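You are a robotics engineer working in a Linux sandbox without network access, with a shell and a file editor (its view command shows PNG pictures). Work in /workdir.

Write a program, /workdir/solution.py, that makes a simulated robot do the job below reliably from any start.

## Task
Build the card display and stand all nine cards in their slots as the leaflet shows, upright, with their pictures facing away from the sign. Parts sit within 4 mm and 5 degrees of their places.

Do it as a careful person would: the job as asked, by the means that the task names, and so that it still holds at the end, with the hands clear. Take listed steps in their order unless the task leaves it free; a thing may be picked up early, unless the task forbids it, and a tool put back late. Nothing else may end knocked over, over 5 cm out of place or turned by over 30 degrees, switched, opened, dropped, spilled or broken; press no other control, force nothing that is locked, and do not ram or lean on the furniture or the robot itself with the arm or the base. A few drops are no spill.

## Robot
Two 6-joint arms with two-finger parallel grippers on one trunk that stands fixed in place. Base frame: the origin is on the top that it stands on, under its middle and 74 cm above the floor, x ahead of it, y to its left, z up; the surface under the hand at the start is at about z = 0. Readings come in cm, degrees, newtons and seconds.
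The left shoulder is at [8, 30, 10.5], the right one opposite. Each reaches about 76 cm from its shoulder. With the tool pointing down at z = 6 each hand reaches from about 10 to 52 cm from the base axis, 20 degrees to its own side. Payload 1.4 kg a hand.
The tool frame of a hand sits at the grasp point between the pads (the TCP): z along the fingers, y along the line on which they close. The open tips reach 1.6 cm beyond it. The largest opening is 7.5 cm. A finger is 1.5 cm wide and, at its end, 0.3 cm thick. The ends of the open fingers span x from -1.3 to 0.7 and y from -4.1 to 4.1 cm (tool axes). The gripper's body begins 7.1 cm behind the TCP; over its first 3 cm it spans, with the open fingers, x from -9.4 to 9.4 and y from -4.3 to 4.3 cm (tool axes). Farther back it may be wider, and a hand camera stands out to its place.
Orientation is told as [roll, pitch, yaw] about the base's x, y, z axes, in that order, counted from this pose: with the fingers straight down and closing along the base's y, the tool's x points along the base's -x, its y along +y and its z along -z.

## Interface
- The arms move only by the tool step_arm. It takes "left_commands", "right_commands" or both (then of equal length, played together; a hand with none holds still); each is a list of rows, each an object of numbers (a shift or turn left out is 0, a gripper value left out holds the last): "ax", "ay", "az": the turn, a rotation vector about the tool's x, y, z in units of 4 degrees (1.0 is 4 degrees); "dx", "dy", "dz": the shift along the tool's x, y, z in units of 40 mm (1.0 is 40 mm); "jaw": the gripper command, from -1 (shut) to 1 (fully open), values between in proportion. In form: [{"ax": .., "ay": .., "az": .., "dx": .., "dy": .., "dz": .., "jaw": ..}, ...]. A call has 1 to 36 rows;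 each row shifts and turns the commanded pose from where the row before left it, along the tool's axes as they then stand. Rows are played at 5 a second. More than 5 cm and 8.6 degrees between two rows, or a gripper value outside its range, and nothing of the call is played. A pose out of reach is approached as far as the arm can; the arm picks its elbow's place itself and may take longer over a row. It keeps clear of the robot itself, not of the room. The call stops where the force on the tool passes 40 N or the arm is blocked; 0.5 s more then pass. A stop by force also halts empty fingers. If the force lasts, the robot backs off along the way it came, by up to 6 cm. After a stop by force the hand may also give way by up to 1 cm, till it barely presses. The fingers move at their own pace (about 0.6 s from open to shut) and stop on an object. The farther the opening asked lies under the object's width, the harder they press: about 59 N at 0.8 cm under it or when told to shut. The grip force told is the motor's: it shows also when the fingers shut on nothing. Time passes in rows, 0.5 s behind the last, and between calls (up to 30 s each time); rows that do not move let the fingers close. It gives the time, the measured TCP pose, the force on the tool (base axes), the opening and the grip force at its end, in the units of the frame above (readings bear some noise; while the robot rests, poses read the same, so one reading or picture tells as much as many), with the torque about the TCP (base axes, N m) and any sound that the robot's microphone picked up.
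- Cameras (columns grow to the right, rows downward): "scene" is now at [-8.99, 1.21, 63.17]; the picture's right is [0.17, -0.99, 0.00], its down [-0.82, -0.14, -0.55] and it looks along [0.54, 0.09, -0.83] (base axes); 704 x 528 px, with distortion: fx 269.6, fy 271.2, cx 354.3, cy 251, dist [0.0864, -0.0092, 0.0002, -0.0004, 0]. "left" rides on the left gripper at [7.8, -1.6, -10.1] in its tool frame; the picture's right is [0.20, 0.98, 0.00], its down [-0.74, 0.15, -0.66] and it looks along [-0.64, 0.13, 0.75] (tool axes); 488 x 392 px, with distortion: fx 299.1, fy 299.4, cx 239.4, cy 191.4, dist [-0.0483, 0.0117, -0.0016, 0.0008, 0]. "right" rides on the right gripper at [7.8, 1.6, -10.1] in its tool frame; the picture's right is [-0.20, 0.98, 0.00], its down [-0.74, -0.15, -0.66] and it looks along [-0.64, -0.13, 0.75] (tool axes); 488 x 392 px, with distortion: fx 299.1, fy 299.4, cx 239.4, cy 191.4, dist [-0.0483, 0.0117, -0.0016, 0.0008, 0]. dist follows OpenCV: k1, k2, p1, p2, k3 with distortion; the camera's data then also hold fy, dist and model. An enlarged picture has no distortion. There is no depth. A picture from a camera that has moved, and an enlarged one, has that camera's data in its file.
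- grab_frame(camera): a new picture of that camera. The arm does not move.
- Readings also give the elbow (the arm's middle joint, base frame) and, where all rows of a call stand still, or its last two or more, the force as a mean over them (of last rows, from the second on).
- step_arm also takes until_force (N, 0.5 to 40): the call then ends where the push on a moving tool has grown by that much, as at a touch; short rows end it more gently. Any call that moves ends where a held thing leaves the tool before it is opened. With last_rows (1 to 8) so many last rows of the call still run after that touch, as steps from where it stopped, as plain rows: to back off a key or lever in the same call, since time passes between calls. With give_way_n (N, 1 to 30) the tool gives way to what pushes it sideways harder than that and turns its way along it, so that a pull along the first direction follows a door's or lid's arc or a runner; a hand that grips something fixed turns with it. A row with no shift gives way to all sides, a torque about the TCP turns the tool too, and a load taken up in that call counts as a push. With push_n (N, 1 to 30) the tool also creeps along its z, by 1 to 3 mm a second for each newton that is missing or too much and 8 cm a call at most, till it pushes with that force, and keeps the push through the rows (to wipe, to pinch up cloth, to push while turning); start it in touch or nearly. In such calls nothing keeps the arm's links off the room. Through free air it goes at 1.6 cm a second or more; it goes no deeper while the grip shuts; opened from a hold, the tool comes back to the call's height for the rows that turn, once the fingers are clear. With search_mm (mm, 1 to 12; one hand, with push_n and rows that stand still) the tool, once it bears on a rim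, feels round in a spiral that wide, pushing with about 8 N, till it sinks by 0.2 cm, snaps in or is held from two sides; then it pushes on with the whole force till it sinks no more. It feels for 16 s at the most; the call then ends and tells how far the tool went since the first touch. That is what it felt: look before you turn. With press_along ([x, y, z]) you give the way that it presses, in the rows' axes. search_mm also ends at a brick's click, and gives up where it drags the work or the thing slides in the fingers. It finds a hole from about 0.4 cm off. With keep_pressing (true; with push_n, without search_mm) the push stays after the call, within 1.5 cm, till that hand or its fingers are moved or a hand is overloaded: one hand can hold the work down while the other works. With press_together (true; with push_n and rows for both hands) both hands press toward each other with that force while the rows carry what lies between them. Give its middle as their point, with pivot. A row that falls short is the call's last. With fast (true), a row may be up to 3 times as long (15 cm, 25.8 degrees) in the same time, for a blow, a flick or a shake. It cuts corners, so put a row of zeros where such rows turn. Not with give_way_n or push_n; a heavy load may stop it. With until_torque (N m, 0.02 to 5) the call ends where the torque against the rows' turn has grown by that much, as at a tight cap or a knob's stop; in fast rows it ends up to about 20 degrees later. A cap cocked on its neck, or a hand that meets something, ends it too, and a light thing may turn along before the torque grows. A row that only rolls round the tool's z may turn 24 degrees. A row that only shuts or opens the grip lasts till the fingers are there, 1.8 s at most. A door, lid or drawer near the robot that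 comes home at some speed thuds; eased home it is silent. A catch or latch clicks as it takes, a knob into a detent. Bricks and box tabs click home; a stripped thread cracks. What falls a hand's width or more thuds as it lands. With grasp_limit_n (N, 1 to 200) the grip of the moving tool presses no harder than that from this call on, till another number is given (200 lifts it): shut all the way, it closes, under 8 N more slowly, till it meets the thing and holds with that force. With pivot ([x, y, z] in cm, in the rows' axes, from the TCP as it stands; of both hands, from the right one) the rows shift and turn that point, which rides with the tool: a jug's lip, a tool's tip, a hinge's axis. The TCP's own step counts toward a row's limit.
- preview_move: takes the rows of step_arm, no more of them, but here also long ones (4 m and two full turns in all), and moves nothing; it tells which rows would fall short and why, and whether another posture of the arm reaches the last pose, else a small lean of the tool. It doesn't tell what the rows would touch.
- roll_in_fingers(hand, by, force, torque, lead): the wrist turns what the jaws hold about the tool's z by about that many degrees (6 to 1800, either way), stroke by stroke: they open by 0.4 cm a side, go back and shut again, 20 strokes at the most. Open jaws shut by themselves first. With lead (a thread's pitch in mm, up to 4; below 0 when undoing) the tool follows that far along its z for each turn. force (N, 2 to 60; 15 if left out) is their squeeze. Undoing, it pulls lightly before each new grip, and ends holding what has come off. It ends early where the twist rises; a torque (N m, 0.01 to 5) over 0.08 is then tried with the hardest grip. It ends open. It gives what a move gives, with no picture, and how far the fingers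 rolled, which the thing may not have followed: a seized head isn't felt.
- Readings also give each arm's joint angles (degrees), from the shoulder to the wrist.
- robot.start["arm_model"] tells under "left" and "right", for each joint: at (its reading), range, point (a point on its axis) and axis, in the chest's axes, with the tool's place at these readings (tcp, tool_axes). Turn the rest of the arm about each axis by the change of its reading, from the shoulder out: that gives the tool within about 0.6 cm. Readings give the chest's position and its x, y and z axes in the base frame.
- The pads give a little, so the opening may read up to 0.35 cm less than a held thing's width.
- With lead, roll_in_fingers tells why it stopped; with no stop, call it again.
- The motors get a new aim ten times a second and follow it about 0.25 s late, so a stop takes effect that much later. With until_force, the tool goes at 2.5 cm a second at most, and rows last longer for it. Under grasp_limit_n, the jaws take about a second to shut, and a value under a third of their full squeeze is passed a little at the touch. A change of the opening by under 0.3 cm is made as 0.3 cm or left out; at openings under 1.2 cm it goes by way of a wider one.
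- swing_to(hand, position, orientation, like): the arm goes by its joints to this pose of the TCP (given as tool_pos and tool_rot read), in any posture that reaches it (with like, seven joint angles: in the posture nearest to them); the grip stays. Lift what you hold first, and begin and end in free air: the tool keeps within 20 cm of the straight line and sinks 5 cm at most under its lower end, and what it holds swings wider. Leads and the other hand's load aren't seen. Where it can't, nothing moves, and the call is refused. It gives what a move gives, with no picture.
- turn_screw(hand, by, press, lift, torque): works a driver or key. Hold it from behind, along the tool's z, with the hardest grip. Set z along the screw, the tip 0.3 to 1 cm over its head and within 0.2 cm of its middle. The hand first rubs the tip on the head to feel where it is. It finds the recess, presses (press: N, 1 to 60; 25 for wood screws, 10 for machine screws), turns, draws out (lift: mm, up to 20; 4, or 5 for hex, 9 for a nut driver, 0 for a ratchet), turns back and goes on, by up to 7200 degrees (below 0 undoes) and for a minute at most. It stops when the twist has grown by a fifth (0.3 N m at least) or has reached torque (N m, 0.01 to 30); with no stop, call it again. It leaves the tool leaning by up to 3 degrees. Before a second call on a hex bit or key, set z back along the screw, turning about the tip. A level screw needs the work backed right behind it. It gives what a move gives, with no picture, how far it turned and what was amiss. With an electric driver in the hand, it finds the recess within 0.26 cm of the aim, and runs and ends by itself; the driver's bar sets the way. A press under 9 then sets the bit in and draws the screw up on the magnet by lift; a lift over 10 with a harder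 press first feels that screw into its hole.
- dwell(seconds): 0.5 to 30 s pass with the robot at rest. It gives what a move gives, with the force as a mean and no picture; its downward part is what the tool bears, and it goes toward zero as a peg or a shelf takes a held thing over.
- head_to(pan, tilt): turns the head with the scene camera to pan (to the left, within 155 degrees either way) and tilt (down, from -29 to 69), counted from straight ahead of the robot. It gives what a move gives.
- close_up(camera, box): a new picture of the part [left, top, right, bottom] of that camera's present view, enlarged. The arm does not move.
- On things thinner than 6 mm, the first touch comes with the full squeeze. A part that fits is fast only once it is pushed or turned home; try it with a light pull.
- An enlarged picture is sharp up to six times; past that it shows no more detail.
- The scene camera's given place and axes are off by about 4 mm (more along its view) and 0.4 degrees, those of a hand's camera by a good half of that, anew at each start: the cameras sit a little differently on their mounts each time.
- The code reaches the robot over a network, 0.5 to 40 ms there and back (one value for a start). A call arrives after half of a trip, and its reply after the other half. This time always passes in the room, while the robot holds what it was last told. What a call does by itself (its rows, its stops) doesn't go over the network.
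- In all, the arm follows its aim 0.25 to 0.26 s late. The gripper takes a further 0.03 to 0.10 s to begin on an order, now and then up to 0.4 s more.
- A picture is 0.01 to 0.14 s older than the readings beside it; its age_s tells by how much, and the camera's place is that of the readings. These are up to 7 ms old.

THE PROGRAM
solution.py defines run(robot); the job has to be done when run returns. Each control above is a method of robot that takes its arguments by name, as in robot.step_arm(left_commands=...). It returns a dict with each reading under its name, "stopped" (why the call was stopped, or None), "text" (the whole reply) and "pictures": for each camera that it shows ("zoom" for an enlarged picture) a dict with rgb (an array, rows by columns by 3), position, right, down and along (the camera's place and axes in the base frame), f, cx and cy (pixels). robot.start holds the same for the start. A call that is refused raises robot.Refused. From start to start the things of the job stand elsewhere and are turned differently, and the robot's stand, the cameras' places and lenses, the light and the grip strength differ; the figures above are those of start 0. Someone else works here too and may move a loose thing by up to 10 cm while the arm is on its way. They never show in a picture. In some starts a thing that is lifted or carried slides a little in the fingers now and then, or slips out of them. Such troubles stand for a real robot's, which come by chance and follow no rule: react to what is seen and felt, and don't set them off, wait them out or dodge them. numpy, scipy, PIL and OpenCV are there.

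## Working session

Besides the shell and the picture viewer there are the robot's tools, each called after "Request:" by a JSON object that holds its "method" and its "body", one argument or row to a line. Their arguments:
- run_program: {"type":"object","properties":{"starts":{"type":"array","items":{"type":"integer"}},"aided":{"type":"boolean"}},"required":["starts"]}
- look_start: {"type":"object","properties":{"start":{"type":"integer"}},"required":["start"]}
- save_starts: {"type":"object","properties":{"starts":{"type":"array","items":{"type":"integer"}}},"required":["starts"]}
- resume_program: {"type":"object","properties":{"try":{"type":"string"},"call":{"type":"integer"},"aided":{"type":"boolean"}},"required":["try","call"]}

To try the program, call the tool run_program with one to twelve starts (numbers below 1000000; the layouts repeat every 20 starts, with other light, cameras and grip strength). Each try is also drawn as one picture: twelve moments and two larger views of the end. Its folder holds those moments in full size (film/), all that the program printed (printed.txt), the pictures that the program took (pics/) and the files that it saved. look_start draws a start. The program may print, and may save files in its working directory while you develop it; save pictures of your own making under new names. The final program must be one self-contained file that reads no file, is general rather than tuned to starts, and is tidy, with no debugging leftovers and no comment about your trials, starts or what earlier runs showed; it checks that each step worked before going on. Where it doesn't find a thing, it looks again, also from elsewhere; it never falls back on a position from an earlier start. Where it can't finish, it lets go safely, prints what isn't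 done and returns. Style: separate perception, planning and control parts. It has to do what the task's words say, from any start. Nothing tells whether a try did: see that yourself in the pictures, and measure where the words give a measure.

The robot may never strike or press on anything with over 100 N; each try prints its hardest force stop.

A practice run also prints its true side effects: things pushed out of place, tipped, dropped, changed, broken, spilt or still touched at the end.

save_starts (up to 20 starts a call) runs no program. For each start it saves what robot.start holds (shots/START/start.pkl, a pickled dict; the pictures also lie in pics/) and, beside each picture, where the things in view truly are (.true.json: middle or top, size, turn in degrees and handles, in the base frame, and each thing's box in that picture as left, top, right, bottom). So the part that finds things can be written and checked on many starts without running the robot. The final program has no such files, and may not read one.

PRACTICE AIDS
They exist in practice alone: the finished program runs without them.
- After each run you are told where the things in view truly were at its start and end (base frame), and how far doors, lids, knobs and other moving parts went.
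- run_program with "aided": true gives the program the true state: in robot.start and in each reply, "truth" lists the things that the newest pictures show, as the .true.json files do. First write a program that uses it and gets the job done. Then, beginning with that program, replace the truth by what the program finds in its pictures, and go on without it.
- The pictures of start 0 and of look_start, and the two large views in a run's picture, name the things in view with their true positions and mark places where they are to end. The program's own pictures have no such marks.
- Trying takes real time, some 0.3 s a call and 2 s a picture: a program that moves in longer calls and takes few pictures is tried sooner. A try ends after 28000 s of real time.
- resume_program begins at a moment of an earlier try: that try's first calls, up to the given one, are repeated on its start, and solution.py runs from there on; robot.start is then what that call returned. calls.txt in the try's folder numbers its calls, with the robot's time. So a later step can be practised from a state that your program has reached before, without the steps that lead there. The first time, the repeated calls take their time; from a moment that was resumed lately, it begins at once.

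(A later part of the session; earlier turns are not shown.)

Request:
{"method": "run_program", "body": {
  "starts": [21,22,31,34,35,37,38,19]
}}

```text
start 21: the program ran to its end; ended at 3304 s after 1904 calls; force stops 0; side effects: none; picture: runs/041_start21/film.png
truly, at the start (base frame, cm): display base middle [43.4, -8.4, 2.5], turned 133.0 degrees; stepped side middle [22.6, 22.3, 6.2], turned 135.0 degrees; sign post middle [10.3, 9.4, 10.5], turned 135.0 degrees; stepped side middle [19.7, 25.1, 6.2], turned 135.0 degrees; sign post middle [10.5, 15.6, 10.5], turned 135.0 degrees; display sign middle [61.3, -20.8, 2.8], turned -138.0 degrees; card shelf middle [74.3, -35.0, 1.3], turned -138.0 degrees; red tree card middle [24.7, 15.1, 5.0], turned 135.0 degrees; blue star card middle [29.1, 7.0, 5.0], turned 135.0 degrees; yellow bauble card middle [17.1, 7.5, 5.0], turned 135.0 degrees; card shelf middle [69.8, -30.1, 1.3], turned -138.0 degrees; green heart card middle [36.7, 14.6, 5.0], turned 135.0 degrees; pink snowman card middle [28.6, 18.9, 5.0], turned 135.0 degrees; purple wreath card middle [32.9, 10.8, 5.0], turned 135.0 degrees; card shelf middle [65.4, -25.2, 1.3], turned -138.0 degrees; orange gift card middle [25.2, 3.2, 5.0], turned 135.0 degrees
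truly, at the end (base frame, cm): display base middle [39.9, -14.5, 2.5], turned 54.0 degrees; stepped side middle [48.4, -5.8, 6.3], turned 54.0 degrees; sign post middle [38.7, -3.2, 12.2], turned 38.0 degrees; stepped side middle [34.3, -25.2, 6.3], turned 54.0 degrees; sign post middle [28.7, -16.9, 12.2], turned 97.0 degrees; display sign middle [33.7, -10.0, 21.9], turned 54.0 degrees; card shelf middle [37.7, -12.8, 10.8], turned -126.0 degrees; red tree card middle [41.1, -24.1, 8.6], turned 54.0 degrees; blue star card middle [45.4, -18.4, 8.6], turned 54.0 degrees; yellow bauble card middle [49.7, -12.4, 8.6], turned 54.0 degrees; card shelf middle [41.4, -15.5, 7.8], turned -126.0 degrees; green heart card middle [37.5, -21.5, 11.6], turned 54.0 degrees; pink snowman card middle [41.8, -15.7, 11.6], turned 54.0 degrees; purple wreath card middle [46.0, -9.8, 11.6], turned 54.0 degrees; card shelf middle [45.0, -18.1, 4.8], turned -126.0 degrees; orange gift card middle [33.8, -18.9, 14.6], turned 54.0 degrees
^^^^^^^^^^^^^^^
  File "solution.py", line 2378, in grasp
    tool = self.approach(arm, part, inverse(part.pose()) @ tool, way_out, finger_opening(leg.width), GRIP_LEEWAY)
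  File "solution.py", line 2345, in approach
    raise Astray(thing)
<run_path>.Astray: the blue card is not where it should be

undone 5 ['blue card']

start 22: the program ran to its end; ended at 2502 s after 1410 calls; force stops 0; side effects: none; picture: runs/041_start22/film.png
truly, at the start (base frame, cm): display base middle [42.0, -10.4, 2.5], turned 139.0 degrees; stepped side middle [22.6, 22.3, 6.2], turned 135.0 degrees; sign post middle [10.3, 9.4, 10.5], turned 135.0 degrees; stepped side middle [19.7, 25.1, 6.2], turned 135.0 degrees; sign post middle [10.5, 15.6, 10.5], turned 135.0 degrees; display sign middle [61.3, -21.2, 2.8], turned -140.0 degrees; card shelf middle [73.7, -35.9, 1.3], turned -140.0 degrees; red tree card middle [24.7, 15.1, 5.0], turned 135.0 degrees; blue star card middle [29.1, 7.0, 5.0], turned 135.0 degrees; yellow bauble card middle [17.1, 7.5, 5.0], turned 135.0 degrees; card shelf middle [69.4, -30.8, 1.3], turned -140.0 degrees; green heart card middle [36.7, 14.6, 5.0], turned 135.0 degrees; pink snowman card middle [28.6, 18.9, 5.0], turned 135.0 degrees; purple wreath card middle [32.9, 10.8, 5.0], turned 135.0 degrees; card shelf middle [65.2, -25.8, 1.3], turned -140.0 degrees; orange gift card middle [25.2, 3.2, 5.0], turned 135.0 degrees
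truly, at the end (base frame, cm): display base middle [40.3, -15.5, 2.5], turned 53.0 degrees; stepped side middle [49.0, -7.0, 6.3], turned 53.0 degrees; sign post middle [39.4, -4.1, 12.2], turned 37.0 degrees; stepped side middle [34.5, -26.2, 6.3], turned 53.0 degrees; sign post middle [29.2, -17.7, 12.2], turned 82.0 degrees; display sign middle [34.3, -10.9, 21.9], turned 53.0 degrees; card shelf middle [38.1, -13.9, 10.8], turned -127.0 degrees; red tree card middle [41.3, -25.5, 8.6], turned 53.0 degrees; blue star card middle [45.7, -19.6, 8.6], turned 53.0 degrees; yellow bauble card middle [50.1, -13.8, 8.6], turned 53.0 degrees; card shelf middle [41.8, -16.5, 7.8], turned -127.0 degrees; green heart card middle [37.7, -22.6, 11.6], turned 53.0 degrees; pink snowman card middle [42.0, -16.9, 11.6], turned 53.0 degrees; purple wreath card middle [46.5, -11.1, 11.6], turned 53.0 degrees; card shelf middle [45.4, -19.3, 4.8], turned -127.0 degrees; orange gift card middle [34.0, -20.1, 14.6], turned 53.0 degrees
^^^^^^^^^^^^^^
  File "solution.py", line 2378, in grasp
    tool = self.approach(arm, part, inverse(part.pose()) @ tool, way_out, finger_opening(leg.width), GRIP_LEEWAY)
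  File "solution.py", line 2345, in approach
    raise Astray(thing)
<run_path>.Astray: the black card is not where it should be

undone 3 ['red card']

start 31: the program ran to its end; ended at 2275 s after 1254 calls; force stops 0; side effects: none; picture: runs/041_start31/film.png
truly, at the start (base frame, cm): display base middle [42.0, -9.8, 2.5], turned 132.0 degrees; stepped side middle [22.6, 22.3, 6.2], turned 135.0 degrees; sign post middle [10.3, 9.4, 10.5], turned 135.0 degrees; stepped side middle [19.7, 25.1, 6.2], turned 135.0 degrees; sign post middle [10.5, 15.6, 10.5], turned 135.0 degrees; display sign middle [60.1, -22.4, 2.8], turned -132.0 degrees; card shelf middle [74.4, -35.2, 1.3], turned -132.0 degrees; red tree card middle [24.7, 15.1, 5.0], turned 135.0 degrees; blue star card middle [29.1, 7.0, 5.0], turned 135.0 degrees; yellow bauble card middle [17.1, 7.5, 5.0], turned 135.0 degrees; card shelf middle [69.5, -30.8, 1.3], turned -132.0 degrees; green heart card middle [36.7, 14.6, 5.0], turned 135.0 degrees; pink snowman card middle [28.6, 18.9, 5.0], turned 135.0 degrees; purple wreath card middle [32.9, 10.8, 5.0], turned 135.0 degrees; card shelf middle [64.6, -26.4, 1.3], turned -132.0 degrees; orange gift card middle [25.2, 3.2, 5.0], turned 135.0 degrees
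truly, at the end (base frame, cm): display base middle [40.0, -15.6, 2.5], turned 54.0 degrees; stepped side middle [48.5, -7.0, 6.3], turned 54.0 degrees; sign post middle [38.9, -4.3, 12.2], turned 38.0 degrees; stepped side middle [34.3, -26.3, 6.3], turned 54.0 degrees; sign post middle [28.8, -18.0, 12.2], turned -6.0 degrees; display sign middle [33.8, -11.1, 21.9], turned 54.0 degrees; card shelf middle [37.8, -14.0, 10.8], turned -127.0 degrees; red tree card middle [41.1, -25.5, 8.6], turned 54.0 degrees; blue star card middle [45.4, -19.5, 8.6], turned 54.0 degrees; yellow bauble card middle [49.8, -13.6, 8.6], turned 54.0 degrees; card shelf middle [41.5, -16.7, 7.8], turned -126.0 degrees; green heart card middle [37.4, -22.6, 11.7], turned 54.0 degrees; pink snowman card middle [41.8, -16.8, 11.6], turned 54.0 degrees; purple wreath card middle [46.1, -11.1, 11.6], turned 54.0 degrees; card shelf middle [45.1, -19.3, 4.8], turned -126.0 degrees; orange gift card middle [25.2, 3.3, 5.0], turned 135.0 degrees
onfirm(trouble.thing)
    ~~~~~~~~~~~~~~~~~~^^^^^^^^^^^^^^^
  File "solution.py", line 2258, in confirm
    self.find(thing)
    ~~~~~~~~~^^^^^^^
  File "solution.py", line 2275, in find
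    raise Trouble(f"the {thing.name} is not to be found")
<run_path>.Trouble: the purple card is not to be found

undone 8 ['red card']

start 34: the program ran to its end; ended at 2600 s after 1442 calls; force stops 0; side effects: none; picture: runs/041_start34/film.png
truly, at the start (base frame, cm): display base middle [44.6, -7.1, 2.5], turned 138.0 degrees; stepped side middle [22.6, 22.3, 6.2], turned 135.0 degrees; sign post middle [10.3, 9.4, 10.5], turned 135.0 degrees; stepped side middle [19.7, 25.1, 6.2], turned 135.0 degrees; sign post middle [10.5, 15.6, 10.5], turned 135.0 degrees; display sign middle [60.8, -21.4, 2.8], turned -135.0 degrees; card shelf middle [74.5, -35.0, 1.3], turned -135.0 degrees; red tree card middle [24.7, 15.1, 5.0], turned 135.0 degrees; blue star card middle [29.1, 7.0, 5.0], turned 135.0 degrees; yellow bauble card middle [17.1, 7.5, 5.0], turned 135.0 degrees; card shelf middle [69.8, -30.3, 1.3], turned -135.0 degrees; green heart card middle [36.7, 14.6, 5.0], turned 135.0 degrees; pink snowman card middle [28.6, 18.9, 5.0], turned 135.0 degrees; purple wreath card middle [32.9, 10.8, 5.0], turned 135.0 degrees; card shelf middle [65.1, -25.7, 1.3], turned -135.0 degrees; orange gift card middle [25.2, 3.2, 5.0], turned 135.0 degrees
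truly, at the end (base frame, cm): display base middle [40.4, -15.7, 2.5], turned 53.0 degrees; stepped side middle [34.5, -26.2, 6.3], turned 53.0 degrees; sign post middle [39.5, -4.3, 12.2], turned 85.0 degrees; stepped side middle [49.1, -7.2, 6.3], turned 53.0 degrees; sign post middle [29.2, -17.9, 12.2], turned 82.0 degrees; display sign middle [34.3, -11.1, 21.9], turned 53.0 degrees; card shelf middle [38.3, -14.0, 10.8], turned -128.0 degrees; red tree card middle [41.3, -25.3, 8.6], turned 53.0 degrees; blue star card middle [45.8, -19.6, 8.6], turned 52.0 degrees; yellow bauble card middle [50.1, -13.7, 8.7], turned 53.0 degrees; card shelf middle [41.9, -16.7, 7.8], turned -128.0 degrees; green heart card middle [37.8, -22.7, 11.6], turned 52.0 degrees; pink snowman card middle [42.2, -16.9, 11.6], turned 52.0 degrees; purple wreath card middle [46.7, -11.1, 11.6], turned 52.0 degrees; card shelf middle [45.4, -19.4, 4.8], turned -128.0 degrees; orange gift card middle [34.1, -19.9, 14.6], turned 52.0 degrees
^^^^^^^^^^^^^^^
  File "solution.py", line 2378, in grasp
    tool = self.approach(arm, part, inverse(part.pose()) @ tool, way_out, finger_opening(leg.width), GRIP_LEEWAY)
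  File "solution.py", line 2345, in approach
    raise Astray(thing)
<run_path>.Astray: the blue card is not where it should be

undone 2 ['blue card']

start 35: the program ran to its end; ended at 1710 s after 1055 calls; force stops 0; side effects: display sign is still touched; picture: runs/041_start35/film.png
truly, at the start (base frame, cm): display base middle [43.2, -10.4, 2.5], turned 127.0 degrees; stepped side middle [22.6, 22.3, 6.2], turned 135.0 degrees; sign post middle [10.3, 9.4, 10.5], turned 135.0 degrees; stepped side middle [19.7, 25.1, 6.2], turned 135.0 degrees; sign post middle [10.5, 15.6, 10.5], turned 135.0 degrees; display sign middle [61.4, -24.2, 2.8], turned -137.0 degrees; card shelf middle [74.5, -38.2, 1.3], turned -137.0 degrees; red tree card middle [24.7, 15.1, 5.0], turned 135.0 degrees; blue star card middle [29.1, 7.0, 5.0], turned 135.0 degrees; yellow bauble card middle [17.1, 7.5, 5.0], turned 135.0 degrees; card shelf middle [70.0, -33.4, 1.3], turned -137.0 degrees; green heart card middle [36.7, 14.6, 5.0], turned 135.0 degrees; pink snowman card middle [28.6, 18.9, 5.0], turned 135.0 degrees; purple wreath card middle [32.9, 10.8, 5.0], turned 135.0 degrees; card shelf middle [65.5, -28.6, 1.3], turned -137.0 degrees; orange gift card middle [25.2, 3.2, 5.0], turned 135.0 degrees
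truly, at the end (base frame, cm): display base middle [40.9, -16.1, 2.5], turned 52.0 degrees; stepped side middle [34.9, -26.7, 6.3], turned 52.0 degrees; sign post middle [40.1, -4.8, 12.2], turned 52.0 degrees; stepped side middle [49.6, -7.7, 6.3], turned 52.0 degrees; sign post middle [29.7, -18.2, 12.2], turned 79.0 degrees; display sign middle [34.9, -11.7, 24.9], turned 52.0 degrees; card shelf middle [38.7, -14.3, 10.8], turned -128.0 degrees; red tree card middle [24.8, 15.1, 5.0], turned 135.0 degrees; blue star card middle [29.1, 7.0, 5.0], turned 135.0 degrees; yellow bauble card middle [17.1, 7.5, 5.0], turned 135.0 degrees; card shelf middle [42.3, -17.1, 7.8], turned -127.0 degrees; green heart card middle [36.7, 14.6, 5.0], turned 135.0 degrees; pink snowman card middle [28.6, 19.0, 5.0], turned 135.0 degrees; purple wreath card middle [32.9, 10.8, 5.0], turned 135.0 degrees; card shelf middle [45.9, -19.9, 4.8], turned -128.0 degrees; orange gift card middle [25.2, 3.2, 5.0], turned 135.0 degrees
 put_in
    if not self.feel_in(arm, place):
           ~~~~~~~~~~~~^^^^^^^^^^^^
  File "solution.py", line 2502, in feel_in
    self.inspect(arm, 0.5)
    ~~~~~~~~~~~~^^^^^^^^^^
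  File "solution.py", line 2399, in inspect
    raise Astray(part)
<run_path>.Astray: the sign is not where it should be

undone 10 ['sign']

start 37: the program ran to its end; ended at 1316 s after 714 calls; force stops 0; side effects: none; picture: runs/041_start37/film.png
truly, at the start (base frame, cm): display base middle [43.8, -11.6, 2.5], turned 134.0 degrees; stepped side middle [24.0, 21.7, 6.2], turned 132.0 degrees; sign post middle [11.1, 9.4, 10.5], turned 132.0 degrees; stepped side middle [21.3, 24.7, 6.2], turned 132.0 degrees; sign post middle [11.7, 15.6, 10.5], turned 132.0 degrees; display sign middle [59.5, -23.4, 2.8], turned -135.0 degrees; card shelf middle [73.1, -36.9, 1.3], turned -135.0 degrees; red tree card middle [25.8, 14.5, 5.0], turned 132.0 degrees; blue star card middle [29.8, 6.1, 5.0], turned 132.0 degrees; yellow bauble card middle [17.8, 7.2, 5.0], turned 132.0 degrees; card shelf middle [68.4, -32.3, 1.3], turned -135.0 degrees; green heart card middle [37.8, 13.4, 5.0], turned 132.0 degrees; pink snowman card middle [29.8, 18.1, 5.0], turned 132.0 degrees; purple wreath card middle [33.8, 9.8, 5.0], turned 132.0 degrees; card shelf middle [63.7, -27.6, 1.3], turned -135.0 degrees; orange gift card middle [25.8, 2.5, 5.0], turned 132.0 degrees
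truly, at the end (base frame, cm): display base middle [40.3, -15.4, 2.5], turned 54.0 degrees; stepped side middle [48.7, -6.7, 6.3], turned 54.0 degrees; sign post middle [39.1, -4.1, 12.2], turned 53.0 degrees; stepped side middle [34.7, -26.2, 6.3], turned 54.0 degrees; sign post middle [29.1, -17.9, 12.2], turned -7.0 degrees; display sign middle [34.0, -11.0, 21.9], turned 54.0 degrees; card shelf middle [38.1, -13.8, 10.8], turned -126.0 degrees; red tree card middle [41.5, -25.2, 8.6], turned 54.0 degrees; blue star card middle [45.7, -19.4, 8.6], turned 54.0 degrees; yellow bauble card middle [49.8, -13.2, 8.7], turned 54.0 degrees; card shelf middle [41.7, -16.5, 7.8], turned -126.0 degrees; green heart card middle [37.4, 13.8, 5.0], turned 131.0 degrees; pink snowman card middle [29.6, 18.6, 5.0], turned 131.0 degrees; purple wreath card middle [33.4, 10.2, 5.0], turned 131.0 degrees; card shelf middle [45.4, -19.1, 4.8], turned -126.0 degrees; orange gift card middle [25.2, 3.1, 5.0], turned 131.0 degrees
7, in fill
    self.hands.put_in(leg.arm, place)
    ~~~~~~~~~~~~~~~~~^^^^^^^^^^^^^^^^
  File "solution.py", line 2435, in put_in
    self.inspect(arm)
    ~~~~~~~~~~~~^^^^^
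  File "solution.py", line 2399, in inspect
    raise Astray(part)
<run_path>.Astray: the blue card is not where it should be

undone 7 ['blue card']

start 38: the program ran to its end; ended at 569 s after 334 calls; force stops 0; side effects: none; picture: runs/041_start38/film.png
truly, at the start (base frame, cm): display base middle [43.1, -11.7, 2.5], turned 133.0 degrees; stepped side middle [22.6, 22.3, 6.2], turned 135.0 degrees; stepped side middle [19.7, 25.1, 6.2], turned 135.0 degrees; display sign middle [60.9, -24.8, 2.8], turned -134.0 degrees; card shelf middle [74.6, -38.3, 1.3], turned -134.0 degrees; red tree card middle [24.7, 15.1, 5.0], turned 135.0 degrees; blue star card middle [29.1, 7.0, 5.0], turned 135.0 degrees; yellow bauble card middle [17.1, 7.5, 5.0], turned 135.0 degrees; card shelf middle [69.9, -33.7, 1.3], turned -134.0 degrees; green heart card middle [36.7, 14.6, 5.0], turned 135.0 degrees; pink snowman card middle [28.6, 18.9, 5.0], turned 135.0 degrees; purple wreath card middle [32.9, 10.8, 5.0], turned 135.0 degrees; card shelf middle [65.2, -29.1, 1.3], turned -134.0 degrees; orange gift card middle [25.2, 3.2, 5.0], turned 135.0 degrees; teal snowflake card middle [20.9, 11.3, 5.0], turned 135.0 degrees; black candle card middle [21.4, -0.6, 5.0], turned 135.0 degrees
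truly, at the end (base frame, cm): display base middle [40.7, -16.2, 2.5], turned 53.0 degrees; stepped side middle [49.4, -7.6, 6.3], turned 53.0 degrees; sign post middle [10.3, 9.4, 10.5], turned 135.0 degrees; stepped side middle [34.9, -26.7, 6.3], turned 53.0 degrees; sign post middle [10.5, 15.6, 10.5], turned 135.0 degrees; display sign middle [60.9, -24.8, 2.8], turned -135.0 degrees; card shelf middle [74.6, -38.3, 1.3], turned -135.0 degrees; red tree card middle [24.7, 15.1, 5.0], turned 135.0 degrees; blue star card middle [29.1, 7.0, 5.0], turned 135.0 degrees; yellow bauble card middle [17.1, 7.5, 5.0], turned 135.0 degrees; card shelf middle [65.2, -30.5, 1.3], turned -153.0 degrees; green heart card middle [36.7, 14.6, 5.0], turned 135.0 degrees; pink snowman card middle [28.6, 18.9, 5.0], turned 135.0 degrees; purple wreath card middle [32.9, 10.8, 5.0], turned 135.0 degrees; card shelf middle [45.7, -20.0, 4.8], turned -127.0 degrees; orange gift card middle [25.2, 3.2, 5.0], turned 135.0 degrees
 2657, in fill
    self.hands.put_in(leg.arm, place)
    ~~~~~~~~~~~~~~~~~^^^^^^^^^^^^^^^^
  File "solution.py", line 2435, in put_in
    self.inspect(arm)
    ~~~~~~~~~~~~^^^^^
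  File "solution.py", line 2399, in inspect
    raise Astray(part)
<run_path>.Astray: the shelf is not where it should be

undone 14 ['middle shelf']

start 19: the program ran to its end; ended at 812 s after 425 calls; force stops 0; side effects: none; picture: runs/041_start19/film.png
truly, at the start (base frame, cm): display base middle [46.3, -8.0, 2.5], turned 140.0 degrees; stepped side middle [22.6, 22.3, 6.2], turned 135.0 degrees; sign post middle [10.3, 9.4, 10.5], turned 135.0 degrees; stepped side middle [19.7, 25.1, 6.2], turned 135.0 degrees; sign post middle [10.5, 15.6, 10.5], turned 135.0 degrees; display sign middle [59.8, -23.7, 2.8], turned -135.0 degrees; card shelf middle [73.3, -37.3, 1.3], turned -135.0 degrees; red tree card middle [24.7, 15.1, 5.0], turned 135.0 degrees; blue star card middle [29.1, 7.0, 5.0], turned 135.0 degrees; yellow bauble card middle [17.1, 7.5, 5.0], turned 135.0 degrees; card shelf middle [68.7, -32.6, 1.3], turned -135.0 degrees; green heart card middle [36.7, 14.6, 5.0], turned 135.0 degrees; pink snowman card middle [28.6, 18.9, 5.0], turned 135.0 degrees; purple wreath card middle [32.9, 10.8, 5.0], turned 135.0 degrees; card shelf middle [64.0, -27.9, 1.3], turned -135.0 degrees; orange gift card middle [25.2, 3.2, 5.0], turned 135.0 degrees
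truly, at the end (base frame, cm): display base middle [40.6, -14.2, 2.5], turned 56.0 degrees; stepped side middle [48.6, -5.1, 6.3], turned 56.0 degrees; sign post middle [10.1, 9.5, 10.5], turned 135.0 degrees; stepped side middle [35.3, -25.1, 6.3], turned 56.0 degrees; sign post middle [10.4, 15.7, 10.5], turned 135.0 degrees; display sign middle [59.1, -22.4, 2.8], turned -139.0 degrees; card shelf middle [71.4, -35.3, 2.3], turned -136.0 degrees; red tree card middle [24.6, 15.2, 5.0], turned 135.0 degrees; blue star card middle [29.0, 7.1, 5.0], turned 135.0 degrees; yellow bauble card middle [17.0, 7.6, 5.0], turned 135.0 degrees; card shelf middle [42.0, -15.1, 7.8], turned -124.0 degrees; green heart card middle [36.6, 14.8, 5.0], turned 135.0 degrees; pink snowman card middle [28.4, 19.1, 5.0], turned 135.0 degrees; purple wreath card middle [32.2, 10.9, 5.5], turned 134.0 degrees; card shelf middle [45.7, -17.6, 4.8], turned -124.0 degrees; orange gift card middle [25.1, 3.3, 5.0], turned 135.0 degrees
ench.confirm(trouble.thing)
    ~~~~~~~~~~~~~~~~~~^^^^^^^^^^^^^^^
  File "solution.py", line 2258, in confirm
    self.find(thing)
    ~~~~~~~~~^^^^^^^
  File "solution.py", line 2275, in find
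    raise Trouble(f"the {thing.name} is not to be found")
<run_path>.Trouble: the shelf is not to be found

undone 13 ['back shelf']
```

```bash
cd /workdir; wc -l src/*; ls dev; cat src/70_task.py
```

```text
    22 src/00_head.py
    70 src/10_geometry.py
   289 src/20_kit.py
   133 src/30_kinematics.py
   716 src/40_perception.py
   507 src/50_planning.py
   127 src/55_sliding.py
   207 src/60_control.py
   223 src/70_task.py
   294 src/75_hands.py
   150 src/80_job.py
  2738 total
build.py
chain.py
dims.py
dims2.py
ed.py
fr.py
kin.py
lay.py
lg.sh
pl.py
pl2.py
r7.pkl
rect.py
sheet.py
show.py
t1.py
t10.py
t11.py
t12.py
t13.py
t14.py
t15.py
t16.py
t17.py
t18.py
t19.py
t2.py
t20.py
t21.py
t22.py
t3.py
t4.py
t5.py
t6.py
t7.py
t8.py
t9.py
tools.py
vis0.py
x_a.py
x_b.py
x_common.py
x_drag.py
x_leaf.py
x_meas.py
x_meas2.py
x_push.py
x_reach.py
x_servo.py
x_servo2.py
x_servo3.py
x_survey.py


# ======================================================================================
# The task
# ======================================================================================

RAISED = np.array([0.0, -15.0, 80.0, 40.0, 90.0, 0.0])       # well above everything on the table
PARKED = RAISED - (25, 0, 0, 0, 0, 0)
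TALLEST = 27.0
NUDGED = spread(0, 2.0, 0.7, 0)
SLIPPED = np.array([1.2 * DEG, 7 * DEG, 1.2 * DEG, 0.8, 0.08, 0.8])      # doubts about a held part that does not fit
UNSEEN = np.array([3 * DEG, 1.2 * DEG, 0.6 * DEG, 0.1, 0.06, 0.3])       # how a card may have moved in its slot
EXAMINED = np.array([0.5 * DEG, 1 * DEG, 1.5 * DEG, 0.12, 0.1, 0.15])    # how exactly a placed part is measured
SEEN = 0.5                # this share of its edges shows that a thing is there
SCAN_POINTS = sorted(itertools.product((45, 65, 25), (-12, -42, 18)), key=lambda p: abs(p[0] - 45) + abs(p[1] + 12))


class Bench:
    """The things on the table, and the looking that keeps them known."""

    def __init__(self, robot):
        self.world = world = World(robot.start)
        self.driver = Driver(robot, world)
        self.left, self.right = world.arms["left"], world.arms["right"]
        self.random = np.random.default_rng(0)
        self.base, self.white_tray, self.green_tray, self.leaflet = self.fixtures = [
            world.add(name, None, np.eye(4), np.zeros(6), shape)
            for name, shape in (("base", base_shape()), ("white tray", white_tray_shape()),
                                ("green tray", green_tray_shape()), ("leaflet", leaflet_shape()))]
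        for root in self.fixtures:
            root.known = False
        held, lying = spread(0.5, 0.4, 0.04, 0.02), spread(0.05, 0.5, 0.15, 0.02)
        self.sides = [world.add("side", self.white_tray, pose((*place, TRAY_FLOOR)), held, side_shape())
                      for place in SIDE_HOLDERS]
        self.posts = [world.add("post", self.white_tray, pose((*place, TRAY_FLOOR)), held, post_shape())
                      for place in POST_HOLDERS]
        self.cards = [world.add(paint + " card", self.white_tray, pose((*place, CARD_HOLDER_FLOOR)), held, card_shape(paint))
                      for place, paint in zip(CARD_HOLDERS, PACKED_CARDS)]
        for parts, depth in ((self.sides, HOLDER_TOP - TRAY_FLOOR), (self.posts, POST_HOLDER_TOP - TRAY_FLOOR),
                             (self.cards, HOLDER_TOP - CARD_HOLDER_FLOOR)):
            for part in parts:
                part.depth = depth
        self.shelves = [world.add("shelf", self.green_tray, pose((0, y, TRAY_FLOOR)), lying, shelf_shape())
                        for y in SHELF_PLACES]
        self.sign = world.add("sign", self.green_tray, pose((0, SIGN_PLACE, TRAY_FLOOR)), lying, sign_shape())
        self.matches = {}       # for each thing, the share of its edges that was found when it was last in view

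    def other(self, arm):
        return self.left if arm is self.right else self.right

    def go(self, arm, posture, opening=None):
        """Take the arm to a posture, round everything; the other arm makes way if it has to."""
        self.make_way(arm, posture[None], opening)
        for crowded in (True, False):
            router = Router(Room(self.world, arm), max(arm.opening, opening or 0), arm.load(), self.random)
            way = router.route(arm.joints, posture, 150 if crowded else 700)
            if way is not None:
                return self.driver.follow(arm, way[1:], 0.7 if arm.held() else 1.0, opening)
            if crowded and not self.other(arm).held():
                self.park(self.other(arm))
        raise Trouble(f"the {arm.hand} arm finds no way")

    def make_way(self, arm, postures, opening=None):
        alone, together = (Room(self.world, arm, other_arm=both).gaps(postures, opening or arm.opening, arm.load())
                           for both in (False, True))
        if np.any(together < np.minimum(alone, 1.5) - 0.01) and not self.other(arm).held():
            self.park(self.other(arm))

    def park(self, arm):
        if np.abs(arm.joints - PARKED).max() > 3:
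            way = Router(Room(self.world, arm), arm.opening, arm.load(), self.random).route(arm.joints, PARKED, 700)
            if way is None:
                raise Trouble(f"the {arm.hand} arm finds no way out")
            self.driver.follow(arm, way[1:])
            self.driver.anchor(arm)

    def look(self, arm, box=None):
        """Take a picture, and fit all that is known to it."""
        view = View(self.world, arm, self.driver.picture(arm, box))
        world, shaky = self.world, [thing for thing in self.world.things() if self.world.shaky(thing)]
        fits = {root: fit_view(world, view, [thing for thing in world.family(root) if thing not in shaky])
                for root in world.roots() if root is not self.leaflet}
        for root, fit in fits.items():
            if not fit.good and fit.total > 60 and root.parent is None:
                fits[root] = best_fit(world, view, root, [root.local], NUDGED, 0.7) or fit
            elif not fit.good and fit.total > 30 and root.parent:
                fits[root] = best_fit(world, view, root, [root.local], SLIPPED, 0.65, inverse(root.local)) or fit
            self.matches.update(fits[root].matches)
        for thing in shaky:
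            fit = fits[thing.parent].good and best_fit(world, view, thing, [thing.local], np.zeros(6), 0.65)
            if fit:
                fits[thing] = fit
                self.matches.update(fit.matches)
        return view, fits

    def look_from_above(self, arm, point):
        options = viewpoints(Room(self.world, arm), np.r_[point, 2.0], (32, 55), self.random, 40, TALLEST)
        if not len(options):
            return None
        back = unit((arm.true_tool(options) @ arm.camera.local)[:, :3, 3] - np.r_[point, 2.0])
        self.go(arm, options[np.argmax(back[:, 2] - 0.002 * np.linalg.norm((options - arm.joints) * LEVERS, axis=1)
                                       + self.random.uniform(0, 0.15, len(options)))])
        return self.look(arm)[0]

    def survey(self):
        """Raise the arms, then find the base, the trays and the leaflet from high above."""
        for arm in self.world.arms.values():
            self.driver.follow(arm, [RAISED])
            self.driver.anchor(arm)
        for arm in (self.right, self.left, self.right):
            for point in SCAN_POINTS:
                view = self.look_from_above(arm, point)
                for root in self.fixtures:
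                    if view and not root.known and (root is self.base or self.base.known):
                        locate(self.world, view, root)
                if all(root.known for root in self.fixtures):
                    return
            self.park(arm)
        raise Trouble("not found: " + ", ".join(root.name for root in self.fixtures if not root.known))

    def look_for(self, arm, point, matter, distances, things=None, ceiling=0.0):
        """Go where a picture tells most about what matters, and take it."""
        options = viewpoints(Room(self.world, arm), point, distances, self.random, 14, ceiling)
        gains = [gain_of_view(self.world, arm, option, things or self.world.things(), matter)
                 - 0.002 * np.linalg.norm((option - arm.joints) * LEVERS) for option in options]
        if gains:
            self.go(arm, options[np.argmax(gains)])
            return self.look(arm)[0]
        return None

    def calibrate(self, arm, things):
        """Learn the errors of the arm's readings from pictures of these things out of many postures."""
        every = np.eye(len(self.world.covariance))
        matter = np.vstack([every[arm.zeros.unknowns] / 0.05,
                            every[arm.mount.unknowns] / spread(0.03, 0.03, 0.03, 0.03)[:, None],
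                            every[arm.camera.unknowns] / spread(0.03, 0.03, 0.02, 0.02)[:, None]])
        for count, thing in enumerate(things):
            self.look_for(arm, thing.pose()[:3, 3], matter, (18, 50), ceiling=(TALLEST, 22, 14, 8)[min(count, 3)])

    def measure(self, matter, things, details, observers, most=4, fresh=False):
        """Take pictures until the errors that matter (a function that gives their rows) are each known to within one.

        The details are sets of points that are worth enlarging. Only the observers may move for a better view;
        for a fresh look they must.
        """
        used = set()
        for _ in range(most):
            rows = matter()
            say('    doubt %.2f'%self.world.doubt_of(rows))  # dbg
            if self.world.doubt_of(rows) < 1 and not fresh:
                return True
            stands = [(arm, arm.joints, 0.0) for arm in self.world.arms.values() if not fresh]
            for arm in observers:
                stands += [(arm, posture, 0.25 + 0.002 * np.linalg.norm((posture - arm.joints) * LEVERS)) for posture in
                           viewpoints(Room(self.world, arm), np.vstack(details).mean(0), (16, 42), self.random, 8)]
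            options = [(gain_of_view(self.world, arm, posture, things, rows, points) - cost, arm, posture, number)
                       for arm, posture, cost in stands for number, points in enumerate(details)
                       if (arm, number) not in used or cost]
            gain, arm, posture, number = max(options, key=lambda option: option[0], default=(0, None, None, 0))
            if arm is None or (gain < 0.08 and not fresh):
                break
            fresh = False
            if np.abs(posture - arm.joints).max() > 0.1:
                self.go(arm, posture)
                used = {each for each in used if each[0] is not arm}
            used.add((arm, number))
            self.look(arm, Sight(arm, details[number]).box)
        return self.world.doubt_of(matter()) < 1

    def free_arms(self, point):
        """The arms that hold nothing, the nearer first."""
        return sorted((arm for arm in self.world.arms.values() if not arm.held()),
                      key=lambda arm: np.linalg.norm(arm.chain.foot - point))

    def confirm(self, thing, guesses=(), deviations=NUDGED):
        """Make sure by a new picture that a thing is where it is thought to be, or at a guess, or else find it."""
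        middle = transform(thing.pose(), thing.shape.skin).mean(0)
        rows = np.eye(len(self.world.covariance))[thing.unknowns] / spread(0.2, 0.2, 0.03, 0.03)[:, None]
        for arm in self.free_arms(middle)[:1] * 2:
            self.matches.pop(thing, None)
            view = self.look_for(arm, middle, rows, (22, 50), [thing], 8.0)
            if view and (len(guesses) or self.matches.get(thing, 0) < SEEN):
                fit = best_fit(self.world, view, thing, [thing.local, *guesses], deviations)
                self.matches[thing] = fit.matches.get(thing, 0) if fit else 0
            if self.matches.get(thing, 0) > SEEN:
                return
        self.find(thing)

    def find(self, thing):
        """Search for a thing that is not where it was, and for what it stood on."""
        last, root = thing.pose()[:3, 3], thing.lineage()[-1]
        for point in [last[:2], last[:2]] + SCAN_POINTS:
            for arm in self.free_arms(np.r_[point, 0]):
                view = self.look_from_above(arm, point)
                if view and root in self.fixtures and self.matches.get(root, 0) < SEEN:
                    fit = locate(self.world, view, root)
                    self.matches.update(fit.matches if fit else {})
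                if view and thing not in self.fixtures and self.matches.get(thing, 0) < SEEN:
                    fit = locate_part(self.world, view, thing, point)
                    self.matches.update(fit.matches if fit else {})
                if self.matches.get(thing, 0) > SEEN:
                    say('found',thing.name,thing.pose()[:3,3],'was',last)  # dbg
                    return
        raise Trouble(f"the {thing.name} is not to be found")

    def examine(self, parts):
        """Measure afresh how these parts stand on the base."""
        middles = [part.pose() @ pose(part.shape.middle) for part in parts]
        for part in parts:
            self.world.loosen(part, UNSEEN * (1 if part in self.cards else 0.4))
            self.matches.pop(part, None)

        def errors():
            return np.vstack([self.world.errors(part, self.base, middle, EXAMINED) for part, middle in zip(parts, middles)])

        points = np.vstack([transform(part.pose(), part.shape.skin) for part in parts])
        for _ in range(2):
            self.measure(errors, self.world.family(self.base), [points], self.free_arms(points.mean(0)), fresh=True)
            if all(self.matches.get(part, 0) > SEEN for part in parts):
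                return
        for part in parts:
            if self.matches.get(part, 0) < SEEN:
                self.confirm(part, [part.local], 2 * UNSEEN)
```

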